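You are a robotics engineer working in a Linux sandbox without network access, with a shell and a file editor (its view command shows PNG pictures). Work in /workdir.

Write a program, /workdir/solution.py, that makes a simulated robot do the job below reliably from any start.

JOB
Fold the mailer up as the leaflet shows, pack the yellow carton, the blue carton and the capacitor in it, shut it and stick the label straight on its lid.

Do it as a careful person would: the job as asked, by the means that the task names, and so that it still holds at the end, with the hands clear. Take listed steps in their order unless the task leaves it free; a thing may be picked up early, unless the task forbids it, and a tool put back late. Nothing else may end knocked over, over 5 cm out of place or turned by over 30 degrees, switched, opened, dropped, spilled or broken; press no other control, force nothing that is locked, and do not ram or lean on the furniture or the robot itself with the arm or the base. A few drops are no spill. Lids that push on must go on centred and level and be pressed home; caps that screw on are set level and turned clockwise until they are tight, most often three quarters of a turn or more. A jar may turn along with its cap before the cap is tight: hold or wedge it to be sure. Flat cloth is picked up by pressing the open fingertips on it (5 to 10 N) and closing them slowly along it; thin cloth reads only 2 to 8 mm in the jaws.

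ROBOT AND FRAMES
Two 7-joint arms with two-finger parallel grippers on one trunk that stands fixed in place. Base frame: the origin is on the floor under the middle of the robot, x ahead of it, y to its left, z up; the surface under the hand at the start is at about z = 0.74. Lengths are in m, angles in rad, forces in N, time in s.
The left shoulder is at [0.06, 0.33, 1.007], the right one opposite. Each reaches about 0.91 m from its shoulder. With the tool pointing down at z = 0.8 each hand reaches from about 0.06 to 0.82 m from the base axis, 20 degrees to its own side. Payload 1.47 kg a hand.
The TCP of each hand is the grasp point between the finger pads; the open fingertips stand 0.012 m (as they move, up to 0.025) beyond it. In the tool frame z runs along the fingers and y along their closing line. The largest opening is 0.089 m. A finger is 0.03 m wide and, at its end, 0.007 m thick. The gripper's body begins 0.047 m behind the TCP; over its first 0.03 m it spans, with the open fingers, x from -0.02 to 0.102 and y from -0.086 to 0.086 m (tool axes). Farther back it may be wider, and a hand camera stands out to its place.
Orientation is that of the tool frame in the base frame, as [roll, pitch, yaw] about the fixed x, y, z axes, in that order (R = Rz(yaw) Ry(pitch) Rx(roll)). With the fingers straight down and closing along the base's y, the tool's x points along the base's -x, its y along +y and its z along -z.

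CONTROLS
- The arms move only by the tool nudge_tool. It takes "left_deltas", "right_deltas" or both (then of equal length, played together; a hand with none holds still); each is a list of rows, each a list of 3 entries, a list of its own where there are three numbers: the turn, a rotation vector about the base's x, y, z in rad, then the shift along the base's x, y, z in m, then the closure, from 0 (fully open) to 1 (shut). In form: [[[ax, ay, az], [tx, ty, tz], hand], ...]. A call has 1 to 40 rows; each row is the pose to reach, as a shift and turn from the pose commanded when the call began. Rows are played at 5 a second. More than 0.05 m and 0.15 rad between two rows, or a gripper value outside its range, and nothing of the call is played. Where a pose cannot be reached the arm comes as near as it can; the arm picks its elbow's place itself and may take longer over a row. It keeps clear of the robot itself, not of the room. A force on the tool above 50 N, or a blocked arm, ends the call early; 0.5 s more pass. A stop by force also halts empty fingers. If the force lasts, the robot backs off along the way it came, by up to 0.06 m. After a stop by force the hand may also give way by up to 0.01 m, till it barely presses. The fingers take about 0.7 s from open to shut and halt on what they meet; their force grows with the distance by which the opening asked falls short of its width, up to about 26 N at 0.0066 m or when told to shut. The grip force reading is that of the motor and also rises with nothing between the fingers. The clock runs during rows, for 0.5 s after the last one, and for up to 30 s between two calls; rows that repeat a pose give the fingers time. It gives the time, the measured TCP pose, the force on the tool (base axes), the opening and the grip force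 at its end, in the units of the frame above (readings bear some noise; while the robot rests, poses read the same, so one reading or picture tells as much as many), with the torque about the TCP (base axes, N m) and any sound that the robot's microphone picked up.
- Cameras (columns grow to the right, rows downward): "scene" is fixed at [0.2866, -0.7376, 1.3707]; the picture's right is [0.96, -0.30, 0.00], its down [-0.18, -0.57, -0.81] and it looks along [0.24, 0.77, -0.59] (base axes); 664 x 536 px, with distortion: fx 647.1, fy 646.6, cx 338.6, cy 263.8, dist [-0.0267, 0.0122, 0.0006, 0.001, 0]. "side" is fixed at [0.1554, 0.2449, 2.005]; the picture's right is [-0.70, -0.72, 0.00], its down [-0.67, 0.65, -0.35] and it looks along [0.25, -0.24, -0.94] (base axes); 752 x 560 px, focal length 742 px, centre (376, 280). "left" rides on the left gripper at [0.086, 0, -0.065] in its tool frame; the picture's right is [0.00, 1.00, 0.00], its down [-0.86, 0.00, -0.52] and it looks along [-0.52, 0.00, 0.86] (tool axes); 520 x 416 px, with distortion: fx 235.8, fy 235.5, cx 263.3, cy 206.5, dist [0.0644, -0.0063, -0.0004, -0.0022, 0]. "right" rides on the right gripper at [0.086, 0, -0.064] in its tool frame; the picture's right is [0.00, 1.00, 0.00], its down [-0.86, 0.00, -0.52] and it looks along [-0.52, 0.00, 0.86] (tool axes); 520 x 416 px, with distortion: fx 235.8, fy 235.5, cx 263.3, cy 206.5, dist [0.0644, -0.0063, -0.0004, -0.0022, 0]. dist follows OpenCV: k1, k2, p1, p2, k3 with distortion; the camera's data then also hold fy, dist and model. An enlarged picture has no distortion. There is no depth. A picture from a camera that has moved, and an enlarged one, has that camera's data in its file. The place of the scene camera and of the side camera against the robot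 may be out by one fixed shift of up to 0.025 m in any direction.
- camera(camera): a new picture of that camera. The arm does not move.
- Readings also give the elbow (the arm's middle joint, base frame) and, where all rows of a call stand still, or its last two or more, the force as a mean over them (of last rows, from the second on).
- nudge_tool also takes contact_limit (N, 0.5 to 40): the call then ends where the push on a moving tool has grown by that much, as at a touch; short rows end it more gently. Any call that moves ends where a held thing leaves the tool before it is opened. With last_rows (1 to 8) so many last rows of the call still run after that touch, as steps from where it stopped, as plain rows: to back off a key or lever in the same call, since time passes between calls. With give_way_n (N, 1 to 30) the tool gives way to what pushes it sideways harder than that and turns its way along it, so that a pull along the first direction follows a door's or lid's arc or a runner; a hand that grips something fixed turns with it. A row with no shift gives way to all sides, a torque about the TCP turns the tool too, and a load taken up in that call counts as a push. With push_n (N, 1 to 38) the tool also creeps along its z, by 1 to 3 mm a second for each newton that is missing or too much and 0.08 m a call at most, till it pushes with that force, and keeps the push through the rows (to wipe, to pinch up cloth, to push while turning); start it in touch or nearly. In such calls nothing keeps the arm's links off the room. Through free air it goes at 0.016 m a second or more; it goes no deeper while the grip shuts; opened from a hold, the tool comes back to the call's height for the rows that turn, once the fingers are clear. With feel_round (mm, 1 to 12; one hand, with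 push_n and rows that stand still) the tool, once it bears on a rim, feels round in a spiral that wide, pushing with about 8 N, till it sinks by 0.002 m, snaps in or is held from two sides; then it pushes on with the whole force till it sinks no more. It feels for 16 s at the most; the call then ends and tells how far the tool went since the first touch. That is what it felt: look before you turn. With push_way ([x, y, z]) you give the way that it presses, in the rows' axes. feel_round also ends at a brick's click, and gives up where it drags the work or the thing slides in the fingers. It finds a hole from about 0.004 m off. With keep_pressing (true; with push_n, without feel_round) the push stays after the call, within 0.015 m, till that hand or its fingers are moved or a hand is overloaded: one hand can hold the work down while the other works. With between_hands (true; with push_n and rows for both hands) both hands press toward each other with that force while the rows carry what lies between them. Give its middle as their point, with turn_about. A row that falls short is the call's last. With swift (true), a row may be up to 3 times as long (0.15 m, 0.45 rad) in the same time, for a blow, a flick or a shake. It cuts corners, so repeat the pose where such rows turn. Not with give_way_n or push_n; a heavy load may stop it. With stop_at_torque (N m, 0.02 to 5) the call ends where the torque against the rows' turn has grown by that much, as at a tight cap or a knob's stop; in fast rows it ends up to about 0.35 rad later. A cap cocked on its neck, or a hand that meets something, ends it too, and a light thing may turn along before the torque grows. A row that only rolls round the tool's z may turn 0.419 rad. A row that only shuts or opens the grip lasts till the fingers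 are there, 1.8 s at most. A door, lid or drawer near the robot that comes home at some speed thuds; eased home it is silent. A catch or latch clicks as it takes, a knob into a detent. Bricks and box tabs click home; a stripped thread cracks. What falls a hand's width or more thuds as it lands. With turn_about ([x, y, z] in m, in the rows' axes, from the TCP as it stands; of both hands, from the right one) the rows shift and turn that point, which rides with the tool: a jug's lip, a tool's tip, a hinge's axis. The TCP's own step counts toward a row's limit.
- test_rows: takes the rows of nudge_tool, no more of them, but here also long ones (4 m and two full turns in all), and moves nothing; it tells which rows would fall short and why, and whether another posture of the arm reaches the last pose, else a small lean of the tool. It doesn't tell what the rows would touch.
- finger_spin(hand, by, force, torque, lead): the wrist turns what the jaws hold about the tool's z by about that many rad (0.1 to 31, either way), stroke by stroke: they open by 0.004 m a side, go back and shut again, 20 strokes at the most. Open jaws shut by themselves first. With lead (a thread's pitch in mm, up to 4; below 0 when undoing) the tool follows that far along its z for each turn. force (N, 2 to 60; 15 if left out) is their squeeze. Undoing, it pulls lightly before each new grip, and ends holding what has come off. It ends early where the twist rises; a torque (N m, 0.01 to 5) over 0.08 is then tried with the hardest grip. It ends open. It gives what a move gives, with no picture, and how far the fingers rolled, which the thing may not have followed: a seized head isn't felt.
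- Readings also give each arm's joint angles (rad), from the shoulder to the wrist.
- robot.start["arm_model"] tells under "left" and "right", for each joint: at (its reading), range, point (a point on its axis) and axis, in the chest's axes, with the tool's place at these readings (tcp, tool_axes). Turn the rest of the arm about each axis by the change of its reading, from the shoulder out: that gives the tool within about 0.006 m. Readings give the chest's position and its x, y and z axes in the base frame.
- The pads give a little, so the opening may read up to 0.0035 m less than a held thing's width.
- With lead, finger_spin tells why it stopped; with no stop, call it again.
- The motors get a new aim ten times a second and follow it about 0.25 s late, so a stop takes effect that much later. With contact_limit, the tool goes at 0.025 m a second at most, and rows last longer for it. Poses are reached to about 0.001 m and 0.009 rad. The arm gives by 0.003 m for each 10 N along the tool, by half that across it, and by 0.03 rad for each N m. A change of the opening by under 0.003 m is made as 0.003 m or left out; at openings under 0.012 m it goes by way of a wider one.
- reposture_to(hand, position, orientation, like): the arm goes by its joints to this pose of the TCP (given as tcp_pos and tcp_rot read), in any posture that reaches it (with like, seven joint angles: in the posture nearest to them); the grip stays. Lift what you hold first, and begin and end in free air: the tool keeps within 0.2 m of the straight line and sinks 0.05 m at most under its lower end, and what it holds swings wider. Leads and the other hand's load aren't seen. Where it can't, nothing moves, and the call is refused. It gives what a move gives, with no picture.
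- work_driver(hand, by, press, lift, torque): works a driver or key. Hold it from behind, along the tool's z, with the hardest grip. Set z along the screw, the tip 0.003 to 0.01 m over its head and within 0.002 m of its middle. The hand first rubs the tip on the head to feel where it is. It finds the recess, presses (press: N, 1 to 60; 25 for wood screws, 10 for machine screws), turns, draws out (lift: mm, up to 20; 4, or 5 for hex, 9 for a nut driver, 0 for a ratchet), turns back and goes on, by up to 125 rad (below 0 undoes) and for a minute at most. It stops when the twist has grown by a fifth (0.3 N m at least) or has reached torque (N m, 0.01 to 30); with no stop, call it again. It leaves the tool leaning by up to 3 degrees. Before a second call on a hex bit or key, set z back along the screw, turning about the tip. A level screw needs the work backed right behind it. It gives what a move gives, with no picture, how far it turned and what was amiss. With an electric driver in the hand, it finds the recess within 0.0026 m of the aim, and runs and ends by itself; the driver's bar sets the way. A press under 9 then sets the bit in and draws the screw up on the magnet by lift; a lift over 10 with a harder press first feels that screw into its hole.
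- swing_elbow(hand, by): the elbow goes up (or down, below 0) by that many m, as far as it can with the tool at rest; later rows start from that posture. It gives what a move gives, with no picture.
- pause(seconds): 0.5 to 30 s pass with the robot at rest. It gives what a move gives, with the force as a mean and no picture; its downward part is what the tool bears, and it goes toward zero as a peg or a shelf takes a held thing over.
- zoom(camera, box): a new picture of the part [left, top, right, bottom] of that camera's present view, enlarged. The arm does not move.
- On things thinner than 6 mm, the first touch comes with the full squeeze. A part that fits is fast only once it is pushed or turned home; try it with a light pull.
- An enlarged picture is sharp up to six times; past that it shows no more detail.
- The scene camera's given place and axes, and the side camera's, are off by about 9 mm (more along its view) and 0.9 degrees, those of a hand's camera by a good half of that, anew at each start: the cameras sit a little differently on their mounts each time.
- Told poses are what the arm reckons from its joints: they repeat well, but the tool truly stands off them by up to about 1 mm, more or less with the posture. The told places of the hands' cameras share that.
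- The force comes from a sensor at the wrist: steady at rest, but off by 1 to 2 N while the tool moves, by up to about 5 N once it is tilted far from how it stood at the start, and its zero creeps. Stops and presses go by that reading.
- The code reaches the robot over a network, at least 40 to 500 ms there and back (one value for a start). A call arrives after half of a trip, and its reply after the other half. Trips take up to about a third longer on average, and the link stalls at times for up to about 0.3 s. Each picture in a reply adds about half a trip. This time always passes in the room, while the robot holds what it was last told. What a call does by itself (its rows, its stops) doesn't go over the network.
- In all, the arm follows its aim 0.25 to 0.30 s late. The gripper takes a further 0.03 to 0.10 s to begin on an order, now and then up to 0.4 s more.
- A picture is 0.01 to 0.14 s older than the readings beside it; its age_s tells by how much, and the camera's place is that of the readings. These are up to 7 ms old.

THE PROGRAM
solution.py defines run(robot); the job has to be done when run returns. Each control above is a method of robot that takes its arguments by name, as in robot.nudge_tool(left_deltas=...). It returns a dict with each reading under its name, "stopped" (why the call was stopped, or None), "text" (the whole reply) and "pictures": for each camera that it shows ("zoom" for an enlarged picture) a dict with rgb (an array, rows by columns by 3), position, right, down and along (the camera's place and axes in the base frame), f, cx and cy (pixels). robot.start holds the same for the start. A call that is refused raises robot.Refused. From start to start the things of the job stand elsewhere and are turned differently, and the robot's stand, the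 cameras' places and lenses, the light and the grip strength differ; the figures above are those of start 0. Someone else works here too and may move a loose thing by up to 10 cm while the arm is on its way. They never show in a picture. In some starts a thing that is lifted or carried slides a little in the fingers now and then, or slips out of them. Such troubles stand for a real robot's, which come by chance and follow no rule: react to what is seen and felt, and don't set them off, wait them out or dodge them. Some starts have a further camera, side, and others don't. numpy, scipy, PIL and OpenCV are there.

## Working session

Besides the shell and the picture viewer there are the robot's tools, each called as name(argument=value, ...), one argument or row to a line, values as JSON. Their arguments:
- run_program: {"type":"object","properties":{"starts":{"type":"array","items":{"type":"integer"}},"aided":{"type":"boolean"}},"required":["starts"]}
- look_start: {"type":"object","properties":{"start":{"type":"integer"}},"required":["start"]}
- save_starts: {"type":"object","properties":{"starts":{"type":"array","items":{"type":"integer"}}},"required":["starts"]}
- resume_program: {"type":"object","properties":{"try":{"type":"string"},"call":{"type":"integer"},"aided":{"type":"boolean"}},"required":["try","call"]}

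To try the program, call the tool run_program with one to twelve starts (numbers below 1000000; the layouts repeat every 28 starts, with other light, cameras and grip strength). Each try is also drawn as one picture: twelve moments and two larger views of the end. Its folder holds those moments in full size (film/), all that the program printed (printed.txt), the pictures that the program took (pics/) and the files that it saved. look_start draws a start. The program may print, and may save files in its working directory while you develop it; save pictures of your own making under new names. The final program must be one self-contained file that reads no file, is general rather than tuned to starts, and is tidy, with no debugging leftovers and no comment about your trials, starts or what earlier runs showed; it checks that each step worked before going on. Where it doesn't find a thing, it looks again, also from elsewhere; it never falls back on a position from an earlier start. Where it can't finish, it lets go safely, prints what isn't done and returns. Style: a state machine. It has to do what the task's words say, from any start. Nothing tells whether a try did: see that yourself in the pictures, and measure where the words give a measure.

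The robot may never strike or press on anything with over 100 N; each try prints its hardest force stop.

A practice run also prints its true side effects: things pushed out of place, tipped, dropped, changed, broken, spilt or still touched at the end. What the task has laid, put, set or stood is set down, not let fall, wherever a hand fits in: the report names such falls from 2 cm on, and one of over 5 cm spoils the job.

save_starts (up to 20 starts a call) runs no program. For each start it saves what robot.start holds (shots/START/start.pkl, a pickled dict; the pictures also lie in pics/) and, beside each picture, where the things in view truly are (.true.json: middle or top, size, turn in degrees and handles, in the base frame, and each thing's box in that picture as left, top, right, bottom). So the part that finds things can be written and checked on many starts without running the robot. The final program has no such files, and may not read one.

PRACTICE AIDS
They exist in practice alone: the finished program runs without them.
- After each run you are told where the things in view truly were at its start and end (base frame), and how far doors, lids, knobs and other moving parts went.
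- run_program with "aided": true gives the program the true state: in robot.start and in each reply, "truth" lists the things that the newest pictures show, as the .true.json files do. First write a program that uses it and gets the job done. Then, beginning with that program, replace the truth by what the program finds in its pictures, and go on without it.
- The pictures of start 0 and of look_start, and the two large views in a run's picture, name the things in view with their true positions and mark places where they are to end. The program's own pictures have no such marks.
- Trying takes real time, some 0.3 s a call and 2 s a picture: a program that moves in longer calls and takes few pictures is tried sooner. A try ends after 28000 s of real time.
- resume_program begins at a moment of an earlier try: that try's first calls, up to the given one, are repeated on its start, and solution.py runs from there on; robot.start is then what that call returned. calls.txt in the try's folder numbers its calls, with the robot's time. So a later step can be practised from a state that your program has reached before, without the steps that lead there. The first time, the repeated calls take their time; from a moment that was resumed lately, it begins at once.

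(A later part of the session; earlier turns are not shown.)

run_program(
  starts=[214,215,216,217,218,219,220,221,222,223],
  aided=true,
)

```text
start 214: the program ran to its end; ended at 1217 s after 506 calls; force stops 0; side effects: none; picture: runs/115_start214/film.png
truly, at the start (base frame, m): mailer middle [0.54, 0.087, 0.741], turned -169.0 degrees; yellow carton middle [0.697, 0.317, 0.749], turned 19.0 degrees; mailer inside top [0.541, 0.083, 0.743], turned -169.0 degrees; blue carton middle [0.531, 0.278, 0.748], turned -70.0 degrees; capacitor middle [0.504, 0.37, 0.749], turned -169.0 degrees; label middle [0.434, -0.291, 0.816], turned -80.0 degrees; mailer right lid wing middle [0.477, -0.089, 0.741], turned to 0.0 degrees (shut 90.0, open 0.0); mailer right back ear middle [0.453, -0.011, 0.741], turned to 0.0 degrees (shut 90.0, open 0.0); mailer lid middle [0.571, -0.07, 0.741], turned to -0.0 degrees (shut 90.0, open 0.0); label feeder middle [0.482, -0.282, 0.777], turned -80.0 degrees; mailer tuck flap middle [0.586, -0.144, 0.741], turned to -0.0 degrees (shut 90.0, open 0.0); mailer back wall middle [0.556, 0.008, 0.741], turned to -0.0 degrees (shut 90.0, open 0.0); mailer right outer wall middle [0.427, 0.065, 0.741], turned to -0.0 degrees (shut 90.0, open 0.0); mailer right wall top middle [0.395, 0.059, 0.741], turned to -0.0 degrees (shut 90.0, open 0.0); mailer right inner wall middle [0.363, 0.053, 0.741], turned to -0.0 degrees (shut 90.0, open 0.0); mailer left lid wing middle [0.665, -0.052, 0.741], turned to 0.0 degrees (shut 90.0, open 0.0)
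truly, at the end (base frame, m): mailer middle [0.541, 0.114, 0.741], turned -74.0 degrees; yellow carton middle [0.523, 0.161, 0.752], turned 21.0 degrees; mailer inside top [0.544, 0.116, 0.743], turned -74.0 degrees; blue carton middle [0.547, 0.083, 0.751], turned -72.0 degrees; capacitor middle [0.532, 0.122, 0.752], turned 16.0 degrees; label middle [0.538, 0.114, 0.8], turned -71.0 degrees; mailer right wall top middle [0.564, 0.035, 0.801], turned to 87.7 degrees (shut 90.0, open 0.0); mailer right front ear middle [0.536, 0.027, 0.77], turned to 89.4 degrees (shut 90.0, open 0.0); mailer right lid wing middle [0.562, 0.045, 0.777], turned to 94.5 degrees (shut 90.0, open 0.0); mailer right outer wall middle [0.565, 0.032, 0.771], turned to 89.5 degrees (shut 90.0, open 0.0); mailer right inner wall middle [0.563, 0.039, 0.772], turned to 91.6 degrees (shut 90.0, open 0.0); mailer lid middle [0.541, 0.115, 0.798], turned to 91.3 degrees (shut 90.0, open 0.0); mailer left wall top middle [0.517, 0.194, 0.8], turned to 91.5 degrees (shut 90.0, open 0.0); mailer front wall middle [0.491, 0.1, 0.771], turned to 89.3 degrees (shut 90.0, open 0.0); mailer tuck flap middle [0.494, 0.101, 0.77], turned to 88.3 degrees (shut 90.0, open 0.0); label feeder middle [0.482, -0.282, 0.777], turned -80.0 degrees
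truly, parts that move: mailer right lid wing turns from 90 (shut) to 0 (open) degrees: 0 at the start, 0 to 161.6 on the way, 94.5 at the end; mailer right back ear turns from 90 (shut) to 0 (open) degrees: 0 at the start, -23.9 to 145.7 on the way, 89.4 at the end; mailer lid turns from 90 (shut) to 0 (open) degrees: -0 at the start, -4.6 to 91.5 on the way, 91.3 at the end; mailer tuck flap turns from 90 (shut) to 0 (open) degrees: -0 at the start, -1.6 to 128.8 on the way, 88.3 at the end; mailer back wall turns from 90 (shut) to 0 (open) degrees: -0 at the start, -0 to 146.6 on the way, 91.1 at the end; mailer right outer wall turns from 90 (shut) to 0 (open) degrees: -0 at the start, -0.1 to 90.3 on the way, 89.5 at the end; mailer right wall top turns from 90 (shut) to 0 (open) degrees: -0 at the start, -0.9 to 98.3 on the way, 87.7 at the end; mailer right inner wall turns from 90 (shut) to 0 (open) degrees: -0 at the start, -0 to 108.9 on the way, 91.6 at the end
align: the yellow carton is not between the fingers
The mailer is folded, packed, shut and labelled.

start 215: the program ran to its end; ended at 993 s after 436 calls; force stops 0; side effects: none; picture: runs/115_start215/film.png
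truly, at the start (base frame, m): mailer middle [0.474, 0.038, 0.741], turned -86.0 degrees; yellow carton middle [0.671, 0.236, 0.749], turned -3.0 degrees; mailer inside top [0.478, 0.038, 0.743], turned -86.0 degrees; blue carton middle [0.569, 0.33, 0.748], turned 6.0 degrees; capacitor middle [0.705, 0.317, 0.749], turned -103.0 degrees; label middle [0.484, -0.348, 0.816], turned -85.0 degrees; mailer right outer wall middle [0.483, -0.077, 0.741], turned to -0.0 degrees (shut 90.0, open 0.0); mailer right wall top middle [0.485, -0.11, 0.741], turned to -0.0 degrees (shut 90.0, open 0.0); mailer right front ear middle [0.402, -0.072, 0.741], turned to -0.0 degrees (shut 90.0, open 0.0); mailer right inner wall middle [0.487, -0.142, 0.741], turned to -0.0 degrees (shut 90.0, open 0.0); mailer right back ear middle [0.561, -0.061, 0.741], turned to 0.0 degrees (shut 90.0, open 0.0); mailer front wall middle [0.394, 0.032, 0.741], turned to -0.0 degrees (shut 90.0, open 0.0); mailer back wall middle [0.555, 0.044, 0.741], turned to -0.0 degrees (shut 90.0, open 0.0); mailer right lid wing middle [0.641, -0.046, 0.741], turned to 0.0 degrees (shut 90.0, open 0.0); mailer left inner wall middle [0.461, 0.218, 0.741], turned to -0.0 degrees (shut 90.0, open 0.0); mailer lid middle [0.634, 0.05, 0.741], turned to -0.0 degrees (shut 90.0, open 0.0)
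truly, at the end (base frame, m): mailer middle [0.487, 0.021, 0.741], turned -84.0 degrees; yellow carton middle [0.483, 0.061, 0.752], turned -175.0 degrees; blue carton middle [0.49, -0.007, 0.751], turned -87.0 degrees; capacitor middle [0.487, 0.028, 0.752], turned -177.0 degrees; label middle [0.488, 0.001, 0.8], turned -85.0 degrees; mailer right wall top middle [0.495, -0.061, 0.8], turned to 90.5 degrees (shut 90.0, open 0.0); mailer right lid wing middle [0.495, -0.051, 0.777], turned to 94.7 degrees (shut 90.0, open 0.0); mailer right front ear middle [0.466, -0.064, 0.77], turned to 89.4 degrees (shut 90.0, open 0.0); mailer right outer wall middle [0.496, -0.064, 0.771], turned to 89.5 degrees (shut 90.0, open 0.0); mailer right inner wall middle [0.495, -0.057, 0.772], turned to 88.8 degrees (shut 90.0, open 0.0); mailer lid middle [0.487, 0.021, 0.799], turned to 91.1 degrees (shut 90.0, open 0.0); mailer front wall middle [0.435, 0.016, 0.771], turned to 89.3 degrees (shut 90.0, open 0.0); mailer tuck flap middle [0.438, 0.016, 0.771], turned to 88.4 degrees (shut 90.0, open 0.0); mailer left wall top middle [0.478, 0.104, 0.8], turned to 91.7 degrees (shut 90.0, open 0.0); label feeder middle [0.533, -0.344, 0.777], turned -85.0 degrees; mailer back wall middle [0.537, 0.026, 0.771], turned to 91.1 degrees (shut 90.0, open 0.0)
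truly, parts that move: mailer right outer wall turns from 90 (shut) to 0 (open) degrees: -0 at the start, -0 to 90.4 on the way, 89.5 at the end; mailer right wall top turns from 90 (shut) to 0 (open) degrees: -0 at the start, -0.9 to 99.4 on the way, 90.5 at the end; mailer right front ear turns from 90 (shut) to 0 (open) degrees: -0 at the start, -8.9 to 148 on the way, 89.4 at the end; mailer right inner wall turns from 90 (shut) to 0 (open) degrees: -0 at the start, -0 to 109.5 on the way, 88.8 at the end; mailer right back ear turns from 90 (shut) to 0 (open) degrees: 0 at the start, -19 to 145 on the way, 89.5 at the end; mailer front wall turns from 90 (shut) to 0 (open) degrees: -0 at the start, -0 to 140.8 on the way, 89.3 at the end; mailer back wall turns from 90 (shut) to 0 (open) degrees: -0 at the start, -0 to 144.8 on the way, 91.1 at the end; mailer right lid wing turns from 90 (shut) to 0 (open) degrees: 0 at the start, 0 to 162.2 on the way, 94.7 at the end
The mailer is folded, packed, shut and labelled.

start 216: the program ran to its end; ended at 1123 s after 485 calls; force stops 0; side effects: none; picture: runs/115_start216/film.png
truly, at the start (base frame, m): mailer middle [0.562, 0.028, 0.741], turned 94.0 degrees; yellow carton middle [0.712, 0.317, 0.749], turned -101.0 degrees; mailer inside top [0.558, 0.028, 0.743], turned 94.0 degrees; blue carton middle [0.553, 0.392, 0.748], turned -157.0 degrees; capacitor middle [0.501, 0.304, 0.749], turned 41.0 degrees; label middle [0.581, -0.247, 0.816], turned -105.0 degrees; mailer right inner wall middle [0.548, 0.208, 0.741], turned to -0.0 degrees (shut 90.0, open 0.0); mailer right wall top middle [0.551, 0.176, 0.741], turned to -0.0 degrees (shut 90.0, open 0.0); mailer right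 back ear middle [0.475, 0.127, 0.741], turned to 0.0 degrees (shut 90.0, open 0.0); mailer right outer wall middle [0.553, 0.143, 0.741], turned to -0.0 degrees (shut 90.0, open 0.0); mailer left lid wing middle [0.409, -0.08, 0.741], turned to 0.0 degrees (shut 90.0, open 0.0); mailer right lid wing middle [0.394, 0.111, 0.741], turned to 0.0 degrees (shut 90.0, open 0.0); mailer lid middle [0.402, 0.016, 0.741], turned to -0.0 degrees (shut 90.0, open 0.0); mailer tuck flap middle [0.327, 0.01, 0.741], turned to -0.0 degrees (shut 90.0, open 0.0); mailer left back ear middle [0.491, -0.083, 0.741], turned to 0.0 degrees (shut 90.0, open 0.0); mailer right front ear middle [0.633, 0.139, 0.741], turned to -0.0 degrees (shut 90.0, open 0.0)
truly, at the end (base frame, m): mailer middle [0.472, 0.019, 0.741], turned -92.0 degrees; yellow carton middle [0.471, 0.064, 0.752], turned 177.0 degrees; mailer inside top [0.476, 0.019, 0.743], turned -92.0 degrees; blue carton middle [0.467, -0.005, 0.751], turned 87.0 degrees; label middle [0.471, -0.002, 0.8], turned -94.0 degrees; mailer right wall top middle [0.469, -0.064, 0.801], turned to 88.7 degrees (shut 90.0, open 0.0); mailer right front ear middle [0.44, -0.062, 0.77], turned to 89.4 degrees (shut 90.0, open 0.0); mailer right lid wing middle [0.471, -0.054, 0.777], turned to 93.9 degrees (shut 90.0, open 0.0); mailer right outer wall middle [0.469, -0.067, 0.771], turned to 89.5 degrees (shut 90.0, open 0.0); mailer right inner wall middle [0.469, -0.06, 0.772], turned to 90.6 degrees (shut 90.0, open 0.0); mailer right back ear middle [0.498, -0.065, 0.769], turned to 89.4 degrees (shut 90.0, open 0.0); mailer lid middle [0.473, 0.019, 0.798], turned to 91.2 degrees (shut 90.0, open 0.0); mailer front wall middle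 [0.421, 0.021, 0.771], turned to 89.3 degrees (shut 90.0, open 0.0); mailer tuck flap middle [0.424, 0.021, 0.77], turned to 88.3 degrees (shut 90.0, open 0.0); mailer left wall top middle [0.476, 0.102, 0.8], turned to 91.9 degrees (shut 90.0, open 0.0); mailer back wall middle [0.523, 0.017, 0.771], turned to 91.1 degrees (shut 90.0, open 0.0)
truly, parts that move: mailer right inner wall turns from 90 (shut) to 0 (open) degrees: -0 at the start, -0 to 109.3 on the way, 90.6 at the end; mailer right wall top turns from 90 (shut) to 0 (open) degrees: -0 at the start, -0.9 to 99 on the way, 88.7 at the end; mailer right back ear turns from 90 (shut) to 0 (open) degrees: 0 at the start, -19.2 to 149.7 on the way, 89.4 at the end; mailer right outer wall turns from 90 (shut) to 0 (open) degrees: -0 at the start, -0 to 90.4 on the way, 89.5 at the end; mailer left lid wing turns from 90 (shut) to 0 (open) degrees: 0 at the start, -0.1 to 163.6 on the way, 89 at the end; mailer right lid wing turns from 90 (shut) to 0 (open) degrees: 0 at the start, 0 to 161.6 on the way, 93.9 at the end; mailer lid turns from 90 (shut) to 0 (open) degrees: -0 at the start, -5 to 91.5 on the way, 91.2 at the end; mailer tuck flap turns from 90 (shut) to 0 (open) degrees: -0 at the start, -0.7 to 127.5 on the way, 88.3 at the end
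The mailer is folded, packed, shut and labelled.

start 217: the program ran to its end; ended at 1272 s after 591 calls; force stops 0; side effects: none; picture: runs/115_start217/film.png
truly, at the start (base frame, m): mailer middle [0.327, -0.028, 0.741], turned -97.0 degrees; yellow carton middle [0.532, 0.162, 0.749], turned 111.0 degrees; mailer inside top [0.331, -0.028, 0.743], turned -97.0 degrees; blue carton middle [0.348, 0.287, 0.748], turned 112.0 degrees; capacitor middle [0.461, 0.201, 0.749], turned 40.0 degrees; label middle [0.395, -0.363, 0.816], turned -118.0 degrees; mailer right back ear middle [0.395, -0.141, 0.741], turned to 0.0 degrees (shut 90.0, open 0.0); mailer right lid wing middle [0.476, -0.141, 0.741], turned to 0.0 degrees (shut 90.0, open 0.0); mailer left inner wall middle [0.348, 0.151, 0.741], turned to -0.0 degrees (shut 90.0, open 0.0); mailer left wall top middle [0.344, 0.12, 0.741], turned to -0.0 degrees (shut 90.0, open 0.0); mailer right wall top middle [0.311, -0.175, 0.741], turned to -0.0 degrees (shut 90.0, open 0.0); mailer left back ear middle [0.418, 0.068, 0.741], turned to 0.0 degrees (shut 90.0, open 0.0); mailer right outer wall middle [0.314, -0.142, 0.741], turned to -0.0 degrees (shut 90.0, open 0.0); mailer right inner wall middle [0.307, -0.207, 0.741], turned to -0.0 degrees (shut 90.0, open 0.0); mailer left outer wall middle [0.341, 0.087, 0.741], turned to -0.0 degrees (shut 90.0, open 0.0); mailer back wall middle [0.408, -0.037, 0.741], turned to -0.0 degrees (shut 90.0, open 0.0)
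truly, at the end (base frame, m): mailer middle [0.507, 0.087, 0.741], turned -81.0 degrees; yellow carton middle [0.495, 0.134, 0.752], turned 8.0 degrees; mailer inside top [0.511, 0.087, 0.743], turned -81.0 degrees; blue carton middle [0.51, 0.044, 0.751], turned 99.0 degrees; capacitor middle [0.503, 0.091, 0.752], turned 10.0 degrees; label middle [0.395, -0.363, 0.816], turned -118.0 degrees; mailer left lid wing middle [0.528, 0.163, 0.851], turned to 96.2 degrees (shut 90.0, open 0.0); mailer right lid wing middle [0.55, 0.02, 0.851], turned to 94.6 degrees (shut 90.0, open 0.0); mailer left wall top middle [0.494, 0.169, 0.801], turned to 85.4 degrees (shut 90.0, open 0.0); mailer tuck flap middle [0.542, 0.092, 0.917], turned to 52.0 degrees (shut 90.0, open 0.0); mailer right wall top middle [0.52, 0.005, 0.8], turned to 92.8 degrees (shut 90.0, open 0.0); mailer left front ear middle [0.466, 0.164, 0.77], turned to 89.4 degrees (shut 90.0, open 0.0); mailer right front ear middle [0.491, 0.001, 0.77], turned to 89.4 degrees (shut 90.0, open 0.0); mailer left outer wall middle [0.494, 0.172, 0.771], turned to 89.5 degrees (shut 90.0, open 0.0); mailer right outer wall middle [0.52, 0.002, 0.771], turned to 89.5 degrees (shut 90.0, open 0.0); mailer left inner wall middle [0.495, 0.165, 0.772], turned to 93.9 degrees (shut 90.0, open 0.0)
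truly, parts that move: mailer right back ear turns from 90 (shut) to 0 (open) degrees: 0 at the start, -23.3 to 149.3 on the way, 89.4 at the end; mailer right lid wing turns from 90 (shut) to 0 (open) degrees: 0 at the start, 0 to 162.1 on the way, 94.6 at the end; mailer left inner wall turns from 90 (shut) to 0 (open) degrees: -0 at the start, -0 to 109.4 on the way, 93.9 at the end; mailer left wall top turns from 90 (shut) to 0 (open) degrees: -0 at the start, -0.2 to 94.4 on the way, 85.4 at the end; mailer right wall top turns from 90 (shut) to 0 (open) degrees: -0 at the start, -1 to 99.4 on the way, 92.8 at the end; mailer left back ear turns from 90 (shut) to 0 (open) degrees: 0 at the start, -23.3 to 145.3 on the way, 89.4 at the end; mailer right outer wall turns from 90 (shut) to 0 (open) degrees: -0 at the start, -0 to 90.4 on the way, 89.5 at the end; mailer right inner wall turns from 90 (shut) to 0 (open) degrees: -0 at the start, -0 to 109.3 on the way, 86.5 at the end
align: stopped in row 15 (left hand): the held thing left the tool; the commanded pose is now the measured one
tuck: the tuck flap has not stayed bent
tuck: the tuck flap has not stayed bent
tuck: the tuck flap has not stayed bent
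tuck: the tuck flap has not stayed bent
tuck: the tuck flap has not stayed bent
tuck: the tuck flap has not stayed bent
tuck: the tuck flap has not stayed bent
tuck: the tuck flap has not stayed bent
tuck: the tuck flap has not stayed bent
Not done: fold the tuck flap in; shut the lid; take the label off its feeder; stick the label straight on the lid; press

start 218: the program ran to its end; ended at 1005 s after 444 calls; force stops 0; side effects: none; picture: runs/115_start218/film.png
truly, at the start (base frame, m): mailer middle [0.546, -0.005, 0.741], turned -79.0 degrees; yellow carton middle [0.728, 0.235, 0.749], turned 142.0 degrees; mailer inside top [0.55, -0.004, 0.743], turned -79.0 degrees; blue carton middle [0.629, 0.264, 0.748], turned 50.0 degrees; capacitor middle [0.523, 0.302, 0.749], turned -149.0 degrees; label middle [0.508, -0.358, 0.816], turned -99.0 degrees; mailer right front ear middle [0.489, -0.123, 0.741], turned to -0.0 degrees (shut 90.0, open 0.0); mailer front wall middle [0.467, -0.021, 0.741], turned to 0.0 degrees (shut 90.0, open 0.0); mailer right outer wall middle [0.569, -0.118, 0.741], turned to -0.0 degrees (shut 90.0, open 0.0); mailer right wall top middle [0.575, -0.15, 0.741], turned to -0.0 degrees (shut 90.0, open 0.0); mailer right inner wall middle [0.582, -0.181, 0.741], turned to -0.0 degrees (shut 90.0, open 0.0); mailer left front ear middle [0.447, 0.082, 0.741], turned to -0.0 degrees (shut 90.0, open 0.0); mailer right back ear middle [0.645, -0.092, 0.741], turned to 0.0 degrees (shut 90.0, open 0.0); mailer back wall middle [0.626, 0.011, 0.741], turned to -0.0 degrees (shut 90.0, open 0.0); mailer left outer wall middle [0.523, 0.109, 0.741], turned to -0.0 degrees (shut 90.0, open 0.0); mailer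 left inner wall middle [0.51, 0.172, 0.741], turned to -0.0 degrees (shut 90.0, open 0.0)
truly, at the end (base frame, m): mailer middle [0.53, 0.001, 0.741], turned -82.0 degrees; yellow carton middle [0.522, 0.052, 0.752], turned 7.0 degrees; mailer inside top [0.534, 0.001, 0.743], turned -82.0 degrees; blue carton middle [0.533, -0.024, 0.751], turned -82.0 degrees; capacitor middle [0.528, 0.01, 0.752], turned -172.0 degrees; label middle [0.53, -0.001, 0.8], turned -83.0 degrees; mailer right wall top middle [0.541, -0.081, 0.8], turned to 92.3 degrees (shut 90.0, open 0.0); mailer right front ear middle [0.512, -0.085, 0.77], turned to 89.4 degrees (shut 90.0, open 0.0); mailer right lid wing middle [0.541, -0.072, 0.777], turned to 93.7 degrees (shut 90.0, open 0.0); mailer right outer wall middle [0.541, -0.084, 0.771], turned to 89.5 degrees (shut 90.0, open 0.0); mailer right inner wall middle [0.541, -0.077, 0.772], turned to 87.0 degrees (shut 90.0, open 0.0); mailer right back ear middle [0.569, -0.077, 0.769], turned to 89.5 degrees (shut 90.0, open 0.0); mailer lid middle [0.53, 0.001, 0.798], turned to 91.4 degrees (shut 90.0, open 0.0); mailer front wall middle [0.478, -0.006, 0.771], turned to 89.3 degrees (shut 90.0, open 0.0); mailer tuck flap middle [0.481, -0.006, 0.77], turned to 88.1 degrees (shut 90.0, open 0.0); mailer left wall top middle [0.518, 0.083, 0.8], turned to 91.6 degrees (shut 90.0, open 0.0)
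truly, parts that move: mailer right front ear turns from 90 (shut) to 0 (open) degrees: -0 at the start, -6.7 to 152.3 on the way, 89.4 at the end; mailer front wall turns from 90 (shut) to 0 (open) degrees: 0 at the start, 0 to 139.7 on the way, 89.3 at the end; mailer right outer wall turns from 90 (shut) to 0 (open) degrees: -0 at the start, -0 to 90.4 on the way, 89.5 at the end; mailer right wall top turns from 90 (shut) to 0 (open) degrees: -0 at the start, -0.9 to 99.4 on the way, 92.3 at the end; mailer right inner wall turns from 90 (shut) to 0 (open) degrees: -0 at the start, -0 to 108.3 on the way, 87 at the end; mailer left front ear turns from 90 (shut) to 0 (open) degrees: -0 at the start, -6.7 to 151.6 on the way, 89.4 at the end; mailer right back ear turns from 90 (shut) to 0 (open) degrees: 0 at the start, -24 to 145.1 on the way, 89.5 at the end; mailer back wall turns from 90 (shut) to 0 (open) degrees: -0 at the start, -0 to 146.6 on the way, 91.1 at the end
The mailer is folded, packed, shut and labelled.

start 219: the program ran to its end; ended at 1056 s after 459 calls; force stops 0; side effects: none; picture: runs/115_start219/film.png
truly, at the start (base frame, m): mailer middle [0.588, -0.106, 0.741], turned -113.0 degrees; yellow carton middle [0.598, 0.277, 0.749], turned 79.0 degrees; mailer inside top [0.591, -0.107, 0.743], turned -113.0 degrees; blue carton middle [0.589, 0.186, 0.748], turned 126.0 degrees; capacitor middle [0.662, 0.171, 0.749], turned 15.0 degrees; label middle [0.569, -0.416, 0.816], turned -63.0 degrees; mailer right front ear middle [0.473, -0.171, 0.741], turned to -0.0 degrees (shut 90.0, open 0.0); mailer left front ear middle [0.555, 0.022, 0.741], turned to -0.0 degrees (shut 90.0, open 0.0); mailer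 right outer wall middle [0.543, -0.212, 0.741], turned to -0.0 degrees (shut 90.0, open 0.0); mailer right wall top middle [0.53, -0.242, 0.741], turned to -0.0 degrees (shut 90.0, open 0.0); mailer front wall middle [0.513, -0.074, 0.741], turned to 0.0 degrees (shut 90.0, open 0.0); mailer right inner wall middle [0.517, -0.272, 0.741], turned to -0.0 degrees (shut 90.0, open 0.0); mailer left inner wall middle [0.658, 0.06, 0.741], turned to -0.0 degrees (shut 90.0, open 0.0); mailer left wall top middle [0.645, 0.031, 0.741], turned to -0.0 degrees (shut 90.0, open 0.0); mailer left outer wall middle [0.633, 0.001, 0.741], turned to -0.0 degrees (shut 90.0, open 0.0); mailer right back ear middle [0.62, -0.233, 0.741], turned to 0.0 degrees (shut 90.0, open 0.0)
truly, at the end (base frame, m): mailer middle [0.533, -0.037, 0.741], turned -88.0 degrees; yellow carton middle [0.531, 0.009, 0.752], turned 179.0 degrees; mailer inside top [0.537, -0.037, 0.743], turned -88.0 degrees; blue carton middle [0.535, -0.065, 0.751], turned 1.0 degrees; capacitor middle [0.535, -0.029, 0.752], turned 0.0 degrees; label middle [0.533, -0.056, 0.8], turned -88.0 degrees; mailer right wall top middle [0.536, -0.119, 0.8], turned to 93.0 degrees (shut 90.0, open 0.0); mailer right front ear middle [0.507, -0.12, 0.77], turned to 89.4 degrees (shut 90.0, open 0.0); mailer right lid wing middle [0.537, -0.109, 0.777], turned to 94.8 degrees (shut 90.0, open 0.0); mailer right outer wall middle [0.536, -0.123, 0.771], turned to 89.5 degrees (shut 90.0, open 0.0); mailer right inner wall middle [0.536, -0.116, 0.771], turned to 86.3 degrees (shut 90.0, open 0.0); mailer right back ear middle [0.564, -0.118, 0.769], turned to 89.5 degrees (shut 90.0, open 0.0); mailer lid middle [0.534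, -0.037, 0.799], turned to 91.1 degrees (shut 90.0, open 0.0); mailer front wall middle [0.482, -0.038, 0.771], turned to 89.3 degrees (shut 90.0, open 0.0); mailer tuck flap middle [0.485, -0.038, 0.771], turned to 88.5 degrees (shut 90.0, open 0.0); mailer left wall top middle [0.531, 0.046, 0.801], turned to 89.2 degrees (shut 90.0, open 0.0)
truly, parts that move: mailer right front ear turns from 90 (shut) to 0 (open) degrees: -0 at the start, -6.7 to 149.5 on the way, 89.4 at the end; mailer left front ear turns from 90 (shut) to 0 (open) degrees: -0 at the start, -6.7 to 152.9 on the way, 89.4 at the end; mailer right outer wall turns from 90 (shut) to 0 (open) degrees: -0 at the start, -0 to 90.4 on the way, 89.5 at the end; mailer right wall top turns from 90 (shut) to 0 (open) degrees: -0 at the start, -0.9 to 99.5 on the way, 93 at the end; mailer front wall turns from 90 (shut) to 0 (open) degrees: 0 at the start, 0 to 139.7 on the way, 89.3 at the end; mailer right inner wall turns from 90 (shut) to 0 (open) degrees: -0 at the start, -0 to 108.7 on the way, 86.3 at the end; mailer left inner wall turns from 90 (shut) to 0 (open) degrees: -0 at the start, -0 to 108.2 on the way, 90.1 at the end; mailer left wall top turns from 90 (shut) to 0 (open) degrees: -0 at the start, -0.2 to 98.6 on the way, 89.2 at the end
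The mailer is folded, packed, shut and labelled.

start 220: the program ran to its end; ended at 1040 s after 476 calls; force stops 0; side effects: none; picture: runs/115_start220/film.png
truly, at the start (base frame, m): mailer middle [0.459, -0.003, 0.741], turned -90.0 degrees; yellow carton middle [0.593, 0.233, 0.749], turned 115.0 degrees; mailer inside top [0.463, -0.003, 0.743], turned -90.0 degrees; blue carton middle [0.627, 0.369, 0.748], turned -101.0 degrees; capacitor middle [0.706, 0.152, 0.749], turned 141.0 degrees; label middle [0.548, -0.341, 0.816], turned -77.0 degrees; mailer right outer wall middle [0.459, -0.119, 0.741], turned to -0.0 degrees (shut 90.0, open 0.0); mailer right wall top middle [0.459, -0.152, 0.741], turned to -0.0 degrees (shut 90.0, open 0.0); mailer right front ear middle [0.38, -0.109, 0.741], turned to -0.0 degrees (shut 90.0, open 0.0); mailer right inner wall middle [0.46, -0.183, 0.741], turned to -0.0 degrees (shut 90.0, open 0.0); mailer right back ear middle [0.539, -0.108, 0.741], turned to 0.0 degrees (shut 90.0, open 0.0); mailer front wall middle [0.378, -0.004, 0.741], turned to -0.0 degrees (shut 90.0, open 0.0); mailer back wall middle [0.54, -0.003, 0.741], turned to -0.0 degrees (shut 90.0, open 0.0); mailer right lid wing middle [0.62, -0.098, 0.741], turned to 0.0 degrees (shut 90.0, open 0.0); mailer lid middle [0.619, -0.002, 0.741], turned to -0.0 degrees (shut 90.0, open 0.0); mailer left inner wall middle [0.457, 0.177, 0.741], turned to -0.0 degrees (shut 90.0, open 0.0)
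truly, at the end (base frame, m): mailer middle [0.534, 0.036, 0.741], turned -81.0 degrees; yellow carton middle [0.525, 0.089, 0.752], turned -171.0 degrees; mailer inside top [0.538, 0.037, 0.743], turned -81.0 degrees; blue carton middle [0.536, 0.003, 0.751], turned -171.0 degrees; capacitor middle [0.529, 0.045, 0.752], turned 4.0 degrees; label middle [0.536, 0.016, 0.8], turned -82.0 degrees; mailer right wall top middle [0.546, -0.046, 0.8], turned to 91.1 degrees (shut 90.0, open 0.0); mailer right front ear middle [0.517, -0.05, 0.77], turned to 89.4 degrees (shut 90.0, open 0.0); mailer right lid wing middle [0.546, -0.036, 0.777], turned to 93.7 degrees (shut 90.0, open 0.0); mailer right outer wall middle [0.547, -0.049, 0.771], turned to 89.5 degrees (shut 90.0, open 0.0); mailer right inner wall middle [0.546, -0.042, 0.772], turned to 88.2 degrees (shut 90.0, open 0.0); mailer right back ear middle [0.574, -0.041, 0.769], turned to 89.5 degrees (shut 90.0, open 0.0); mailer lid middle [0.534, 0.036, 0.799], turned to 91.1 degrees (shut 90.0, open 0.0); mailer front wall middle [0.483, 0.028, 0.771], turned to 89.3 degrees (shut 90.0, open 0.0); mailer tuck flap middle [0.486, 0.029, 0.771], turned to 88.5 degrees (shut 90.0, open 0.0); mailer left wall top middle [0.521, 0.118, 0.801], turned to 88.7 degrees (shut 90.0, open 0.0)
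truly, parts that move: mailer right outer wall turns from 90 (shut) to 0 (open) degrees: -0 at the start, -0 to 90.4 on the way, 89.5 at the end; mailer right wall top turns from 90 (shut) to 0 (open) degrees: -0 at the start, -0.9 to 99.3 on the way, 91.1 at the end; mailer right front ear turns from 90 (shut) to 0 (open) degrees: -0 at the start, -5.6 to 149.3 on the way, 89.4 at the end; mailer right inner wall turns from 90 (shut) to 0 (open) degrees: -0 at the start, -0 to 108.7 on the way, 88.2 at the end; mailer right back ear turns from 90 (shut) to 0 (open) degrees: 0 at the start, -19.4 to 148.1 on the way, 89.5 at the end; mailer front wall turns from 90 (shut) to 0 (open) degrees: -0 at the start, -0 to 138.8 on the way, 89.3 at the end; mailer back wall turns from 90 (shut) to 0 (open) degrees: -0 at the start, -0 to 144.9 on the way, 91.1 at the end; mailer right lid wing turns from 90 (shut) to 0 (open) degrees: 0 at the start, 0 to 160.8 on the way, 93.7 at the end
smooth: right hand out of reach, approached as far as the arm can: row 1 (row 1: joint 6, 7 at its end (1 is a
The mailer is folded, packed, shut and labelled.

start 221: the program ran to its end; ended at 1109 s after 443 calls; force stops 0; side effects: none; picture: runs/115_start221/film.png
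truly, at the start (base frame, m): mailer middle [0.575, -0.057, 0.741], turned -101.0 degrees; yellow carton middle [0.683, 0.193, 0.749], turned 100.0 degrees; mailer inside top [0.579, -0.057, 0.743], turned -101.0 degrees; blue carton middle [0.614, 0.221, 0.748], turned 53.0 degrees; capacitor middle [0.5, 0.212, 0.749], turned -177.0 degrees; label middle [0.582, -0.395, 0.816], turned -102.0 degrees; mailer right front ear middle [0.477, -0.145, 0.741], turned to -0.0 degrees (shut 90.0, open 0.0); mailer right inner wall middle [0.541, -0.234, 0.741], turned to -0.0 degrees (shut 90.0, open 0.0); mailer right wall top middle [0.547, -0.202, 0.741], turned to -0.0 degrees (shut 90.0, open 0.0); mailer right outer wall middle [0.553, -0.17, 0.741], turned to -0.0 degrees (shut 90.0, open 0.0); mailer left front ear middle [0.516, 0.061, 0.741], turned to -0.0 degrees (shut 90.0, open 0.0); mailer front wall middle [0.496, -0.042, 0.741], turned to 0.0 degrees (shut 90.0, open 0.0); mailer left inner wall middle [0.609, 0.12, 0.741], turned to -0.0 degrees (shut 90.0, open 0.0); mailer left wall top middle [0.603, 0.089, 0.741], turned to -0.0 degrees (shut 90.0, open 0.0); mailer right back ear middle [0.633, -0.175, 0.741], turned to 0.0 degrees (shut 90.0, open 0.0); mailer left outer wall middle [0.596, 0.057, 0.741], turned to -0.0 degrees (shut 90.0, open 0.0)
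truly, at the end (base frame, m): mailer middle [0.515, -0.068, 0.741], turned -92.0 degrees; yellow carton middle [0.517, -0.02, 0.752], turned -1.0 degrees; mailer inside top [0.519, -0.068, 0.743], turned -92.0 degrees; blue carton middle [0.512, -0.09, 0.751], turned -91.0 degrees; capacitor middle [0.513, -0.055, 0.752], turned -1.0 degrees; label middle [0.513, -0.087, 0.8], turned -92.0 degrees; mailer right wall top middle [0.512, -0.15, 0.8], turned to 91.2 degrees (shut 90.0, open 0.0); mailer right front ear middle [0.483, -0.149, 0.77], turned to 89.4 degrees (shut 90.0, open 0.0); mailer right lid wing middle [0.514, -0.14, 0.777], turned to 95.1 degrees (shut 90.0, open 0.0); mailer right outer wall middle [0.512, -0.154, 0.771], turned to 89.5 degrees (shut 90.0, open 0.0); mailer right inner wall middle [0.513, -0.146, 0.772], turned to 88.1 degrees (shut 90.0, open 0.0); mailer right back ear middle [0.541, -0.151, 0.769], turned to 89.5 degrees (shut 90.0, open 0.0); mailer lid middle [0.515, -0.068, 0.799], turned to 91.2 degrees (shut 90.0, open 0.0); mailer front wall middle [0.463, -0.066, 0.771], turned to 89.3 degrees (shut 90.0, open 0.0); mailer tuck flap middle [0.466, -0.066, 0.771], turned to 88.4 degrees (shut 90.0, open 0.0); mailer left wall top middle [0.518, 0.015, 0.8], turned to 91.7 degrees (shut 90.0, open 0.0)
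truly, parts that move: mailer right front ear turns from 90 (shut) to 0 (open) degrees: -0 at the start, -6.8 to 150 on the way, 89.4 at the end; mailer right inner wall turns from 90 (shut) to 0 (open) degrees: -0 at the start, -0 to 108.4 on the way, 88.1 at the end; mailer right wall top turns from 90 (shut) to 0 (open) degrees: -0 at the start, -0.9 to 98.6 on the way, 91.2 at the end; mailer right outer wall turns from 90 (shut) to 0 (open) degrees: -0 at the start, -0 to 90.4 on the way, 89.5 at the end; mailer left front ear turns from 90 (shut) to 0 (open) degrees: -0 at the start, -6.8 to 150.4 on the way, 89.4 at the end; mailer front wall turns from 90 (shut) to 0 (open) degrees: 0 at the start, -0.1 to 139.8 on the way, 89.3 at the end; mailer left inner wall turns from 90 (shut) to 0 (open) degrees: -0 at the start, -0 to 108.6 on the way, 87.6 at the end; mailer left wall top turns from 90 (shut) to 0 (open) degrees: -0 at the start, -0.2 to 98.7 on the way, 91.7 at the end
The mailer is folded, packed, shut and labelled.

start 222: the program ran to its end; ended at 1329 s after 603 calls; force stops 0; side effects: sp label is still touched; picture: runs/115_start222/film.png
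truly, at the start (base frame, m): mailer middle [0.552, 0.05, 0.741], turned -124.0 degrees; yellow carton middle [0.743, 0.384, 0.749], turned -168.0 degrees; mailer inside top [0.556, 0.048, 0.743], turned -124.0 degrees; blue carton middle [0.535, 0.352, 0.748], turned -169.0 degrees; capacitor middle [0.631, 0.389, 0.749], turned -161.0 degrees; label middle [0.524, -0.221, 0.816], turned -103.0 degrees; mailer right inner wall middle [0.452, -0.099, 0.741], turned to -0.0 degrees (shut 90.0, open 0.0); mailer right wall top middle [0.469, -0.073, 0.741], turned to -0.0 degrees (shut 90.0, open 0.0); mailer right outer wall middle [0.488, -0.046, 0.741], turned to -0.0 degrees (shut 90.0, open 0.0); mailer right front ear middle [0.428, 0.008, 0.741], turned to -0.0 degrees (shut 90.0, open 0.0); mailer right back ear middle [0.56, -0.081, 0.741], turned to 0.0 degrees (shut 90.0, open 0.0); label feeder middle [0.572, -0.232, 0.777], turned -103.0 degrees; mailer right lid wing middle [0.632, -0.119, 0.741], turned to 0.0 degrees (shut 90.0, open 0.0); mailer front wall middle [0.485, 0.095, 0.741], turned to 0.0 degrees (shut 90.0, open 0.0); mailer back wall middle [0.62, 0.005, 0.741], turned to -0.0 degrees (shut 90.0, open 0.0); mailer left front ear middle [0.545, 0.182, 0.741], turned to -0.0 degrees (shut 90.0, open 0.0)
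truly, at the end (base frame, m): mailer middle [0.492, 0.206, 0.741], turned -73.0 degrees; yellow carton middle [0.478, 0.252, 0.752], turned 16.0 degrees; mailer inside top [0.496, 0.207, 0.743], turned -73.0 degrees; blue carton middle [0.51, 0.165, 0.751], turned 18.0 degrees; capacitor middle [0.491, 0.208, 0.752], turned 17.0 degrees; label middle [0.361, 0.386, 0.993], turned -140.0 degrees; mailer left wall top middle [0.468, 0.285, 0.8], turned to 91.9 degrees (shut 90.0, open 0.0); mailer right wall top middle [0.517, 0.127, 0.8], turned to 91.3 degrees (shut 90.0, open 0.0); mailer left front ear middle [0.44, 0.276, 0.77], turned to 89.4 degrees (shut 90.0, open 0.0); mailer left outer wall middle [0.467, 0.288, 0.771], turned to 89.5 degrees (shut 90.0, open 0.0); mailer right front ear middle [0.489, 0.118, 0.77], turned to 89.4 degrees (shut 90.0, open 0.0); mailer left lid wing middle [0.472, 0.276, 0.777], turned to 95.1 degrees (shut 90.0, open 0.0); mailer right outer wall middle [0.518, 0.124, 0.771], turned to 89.5 degrees (shut 90.0, open 0.0); mailer left inner wall middle [0.469, 0.281, 0.772], turned to 87.4 degrees (shut 90.0, open 0.0); mailer right lid wing middle [0.515, 0.137, 0.777], turned to 95.1 degrees (shut 90.0, open 0.0); mailer right inner wall middle [0.516, 0.131, 0.772], turned to 88.0 degrees (shut 90.0, open 0.0)
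truly, parts that move: mailer right inner wall turns from 90 (shut) to 0 (open) degrees: -0 at the start, -0 to 109.4 on the way, 88 at the end; mailer right wall top turns from 90 (shut) to 0 (open) degrees: -0 at the start, -0.9 to 99.1 on the way, 91.3 at the end; mailer right outer wall turns from 90 (shut) to 0 (open) degrees: -0 at the start, -0 to 90.4 on the way, 89.5 at the end; mailer right front ear turns from 90 (shut) to 0 (open) degrees: -0 at the start, -9.3 to 152.4 on the way, 89.4 at the end; mailer right back ear turns from 90 (shut) to 0 (open) degrees: 0 at the start, -23.5 to 145.3 on the way, 89.5 at the end; mailer right lid wing turns from 90 (shut) to 0 (open) degrees: 0 at the start, 0 to 163.4 on the way, 95.1 at the end; mailer front wall turns from 90 (shut) to 0 (open) degrees: 0 at the start, 0 to 141 on the way, 89.3 at the end; mailer back wall turns from 90 (shut) to 0 (open) degrees: -0 at the start, -0.1 to 146.4 on the way, 91.2 at the end
yellow: the yellow carton has to be taken anew
inspect: the label is not to be seen on the lid
inspect: the label is not to be seen on the lid
inspect: the label is not to be seen on the lid
inspect: the label is not to be seen on the lid
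inspect: the label is not to be seen on the lid
inspect: the label is not to be seen on the lid
inspect: the label is not to be seen on the lid
inspect: the label is not to be seen on the lid
inspect: the label is not to be seen on the lid
Not done: see the lid shut and the label straight on it

start 223: the program ran to its end; ended at 1415 s after 518 calls; force stops 0; side effects: none; picture: runs/115_start223/film.png
truly, at the start (base frame, m): mailer middle [0.539, 0.082, 0.741], turned 104.0 degrees; yellow carton middle [0.75, 0.25, 0.749], turned -29.0 degrees; mailer inside top [0.535, 0.081, 0.743], turned 104.0 degrees; blue carton middle [0.763, 0.141, 0.748], turned 176.0 degrees; capacitor middle [0.469, 0.35, 0.749], turned -154.0 degrees; label middle [0.463, -0.336, 0.816], turned -89.0 degrees; mailer left lid wing middle [0.407, -0.051, 0.741], turned to 0.0 degrees (shut 90.0, open 0.0); mailer left back ear middle [0.488, -0.04, 0.741], turned to 0.0 degrees (shut 90.0, open 0.0); mailer left inner wall middle [0.584, -0.093, 0.741], turned to -0.0 degrees (shut 90.0, open 0.0); mailer left wall top middle [0.576, -0.062, 0.741], turned to -0.0 degrees (shut 90.0, open 0.0); mailer left outer wall middle [0.568, -0.03, 0.741], turned to -0.0 degrees (shut 90.0, open 0.0); label feeder middle [0.512, -0.335, 0.777], turned -89.0 degrees; mailer lid middle [0.384, 0.042, 0.741], turned to -0.0 degrees (shut 90.0, open 0.0); mailer back wall middle [0.461, 0.062, 0.741], turned to -0.0 degrees (shut 90.0, open 0.0); mailer tuck flap middle [0.31, 0.023, 0.741], turned to -0.0 degrees (shut 90.0, open 0.0); mailer left front ear middle [0.642, -0.001, 0.741], turned to -0.0 degrees (shut 90.0, open 0.0)
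truly, at the end (base frame, m): mailer middle [0.531, 0.047, 0.741], turned -86.0 degrees; yellow carton middle [0.526, 0.086, 0.752], turned 5.0 degrees; mailer inside top [0.534, 0.047, 0.743], turned -86.0 degrees; blue carton middle [0.529, 0.016, 0.751], turned 6.0 degrees; capacitor middle [0.527, 0.051, 0.752], turned -175.0 degrees; label middle [0.529, 0.027, 0.8], turned -86.0 degrees; mailer right wall top middle [0.537, -0.036, 0.8], turned to 93.1 degrees (shut 90.0, open 0.0); mailer right front ear middle [0.508, -0.038, 0.77], turned to 89.4 degrees (shut 90.0, open 0.0); mailer right lid wing middle [0.537, -0.026, 0.777], turned to 94.0 degrees (shut 90.0, open 0.0); mailer right outer wall middle [0.537, -0.039, 0.771], turned to 89.5 degrees (shut 90.0, open 0.0); mailer right inner wall middle [0.537, -0.032, 0.771], turned to 86.2 degrees (shut 90.0, open 0.0); mailer right back ear middle [0.565, -0.034, 0.769], turned to 89.5 degrees (shut 90.0, open 0.0); mailer lid middle [0.531, 0.047, 0.798], turned to 91.2 degrees (shut 90.0, open 0.0); mailer front wall middle [0.479, 0.043, 0.771], turned to 89.3 degrees (shut 90.0, open 0.0); mailer tuck flap middle [0.482, 0.043, 0.77], turned to 88.3 degrees (shut 90.0, open 0.0); mailer left wall top middle [0.524, 0.129, 0.801], turned to 85.7 degrees (shut 90.0, open 0.0)
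truly, parts that move: mailer left lid wing turns from 90 (shut) to 0 (open) degrees: 0 at the start, 0 to 161.9 on the way, 89.2 at the end; mailer left back ear turns from 90 (shut) to 0 (open) degrees: 0 at the start, -20.6 to 149.2 on the way, 89.5 at the end; mailer left inner wall turns from 90 (shut) to 0 (open) degrees: -0 at the start, -0 to 109.9 on the way, 93.6 at the end; mailer left wall top turns from 90 (shut) to 0 (open) degrees: -0 at the start, -0.2 to 98.2 on the way, 85.7 at the end; mailer left outer wall turns from 90 (shut) to 0 (open) degrees: -0 at the start, -0 to 90.4 on the way, 89.5 at the end; mailer lid turns from 90 (shut) to 0 (open) degrees: -0 at the start, -5.2 to 91.5 on the way, 91.2 at the end; mailer back wall turns from 90 (shut) to 0 (open) degrees: -0 at the start, -0 to 145.4 on the way, 91.1 at the end; mailer tuck flap turns from 90 (shut) to 0 (open) degrees: -0 at the start, -1.1 to 127.5 on the way, 88.3 at the end
The mailer is folded, packed, shut and labelled.
```

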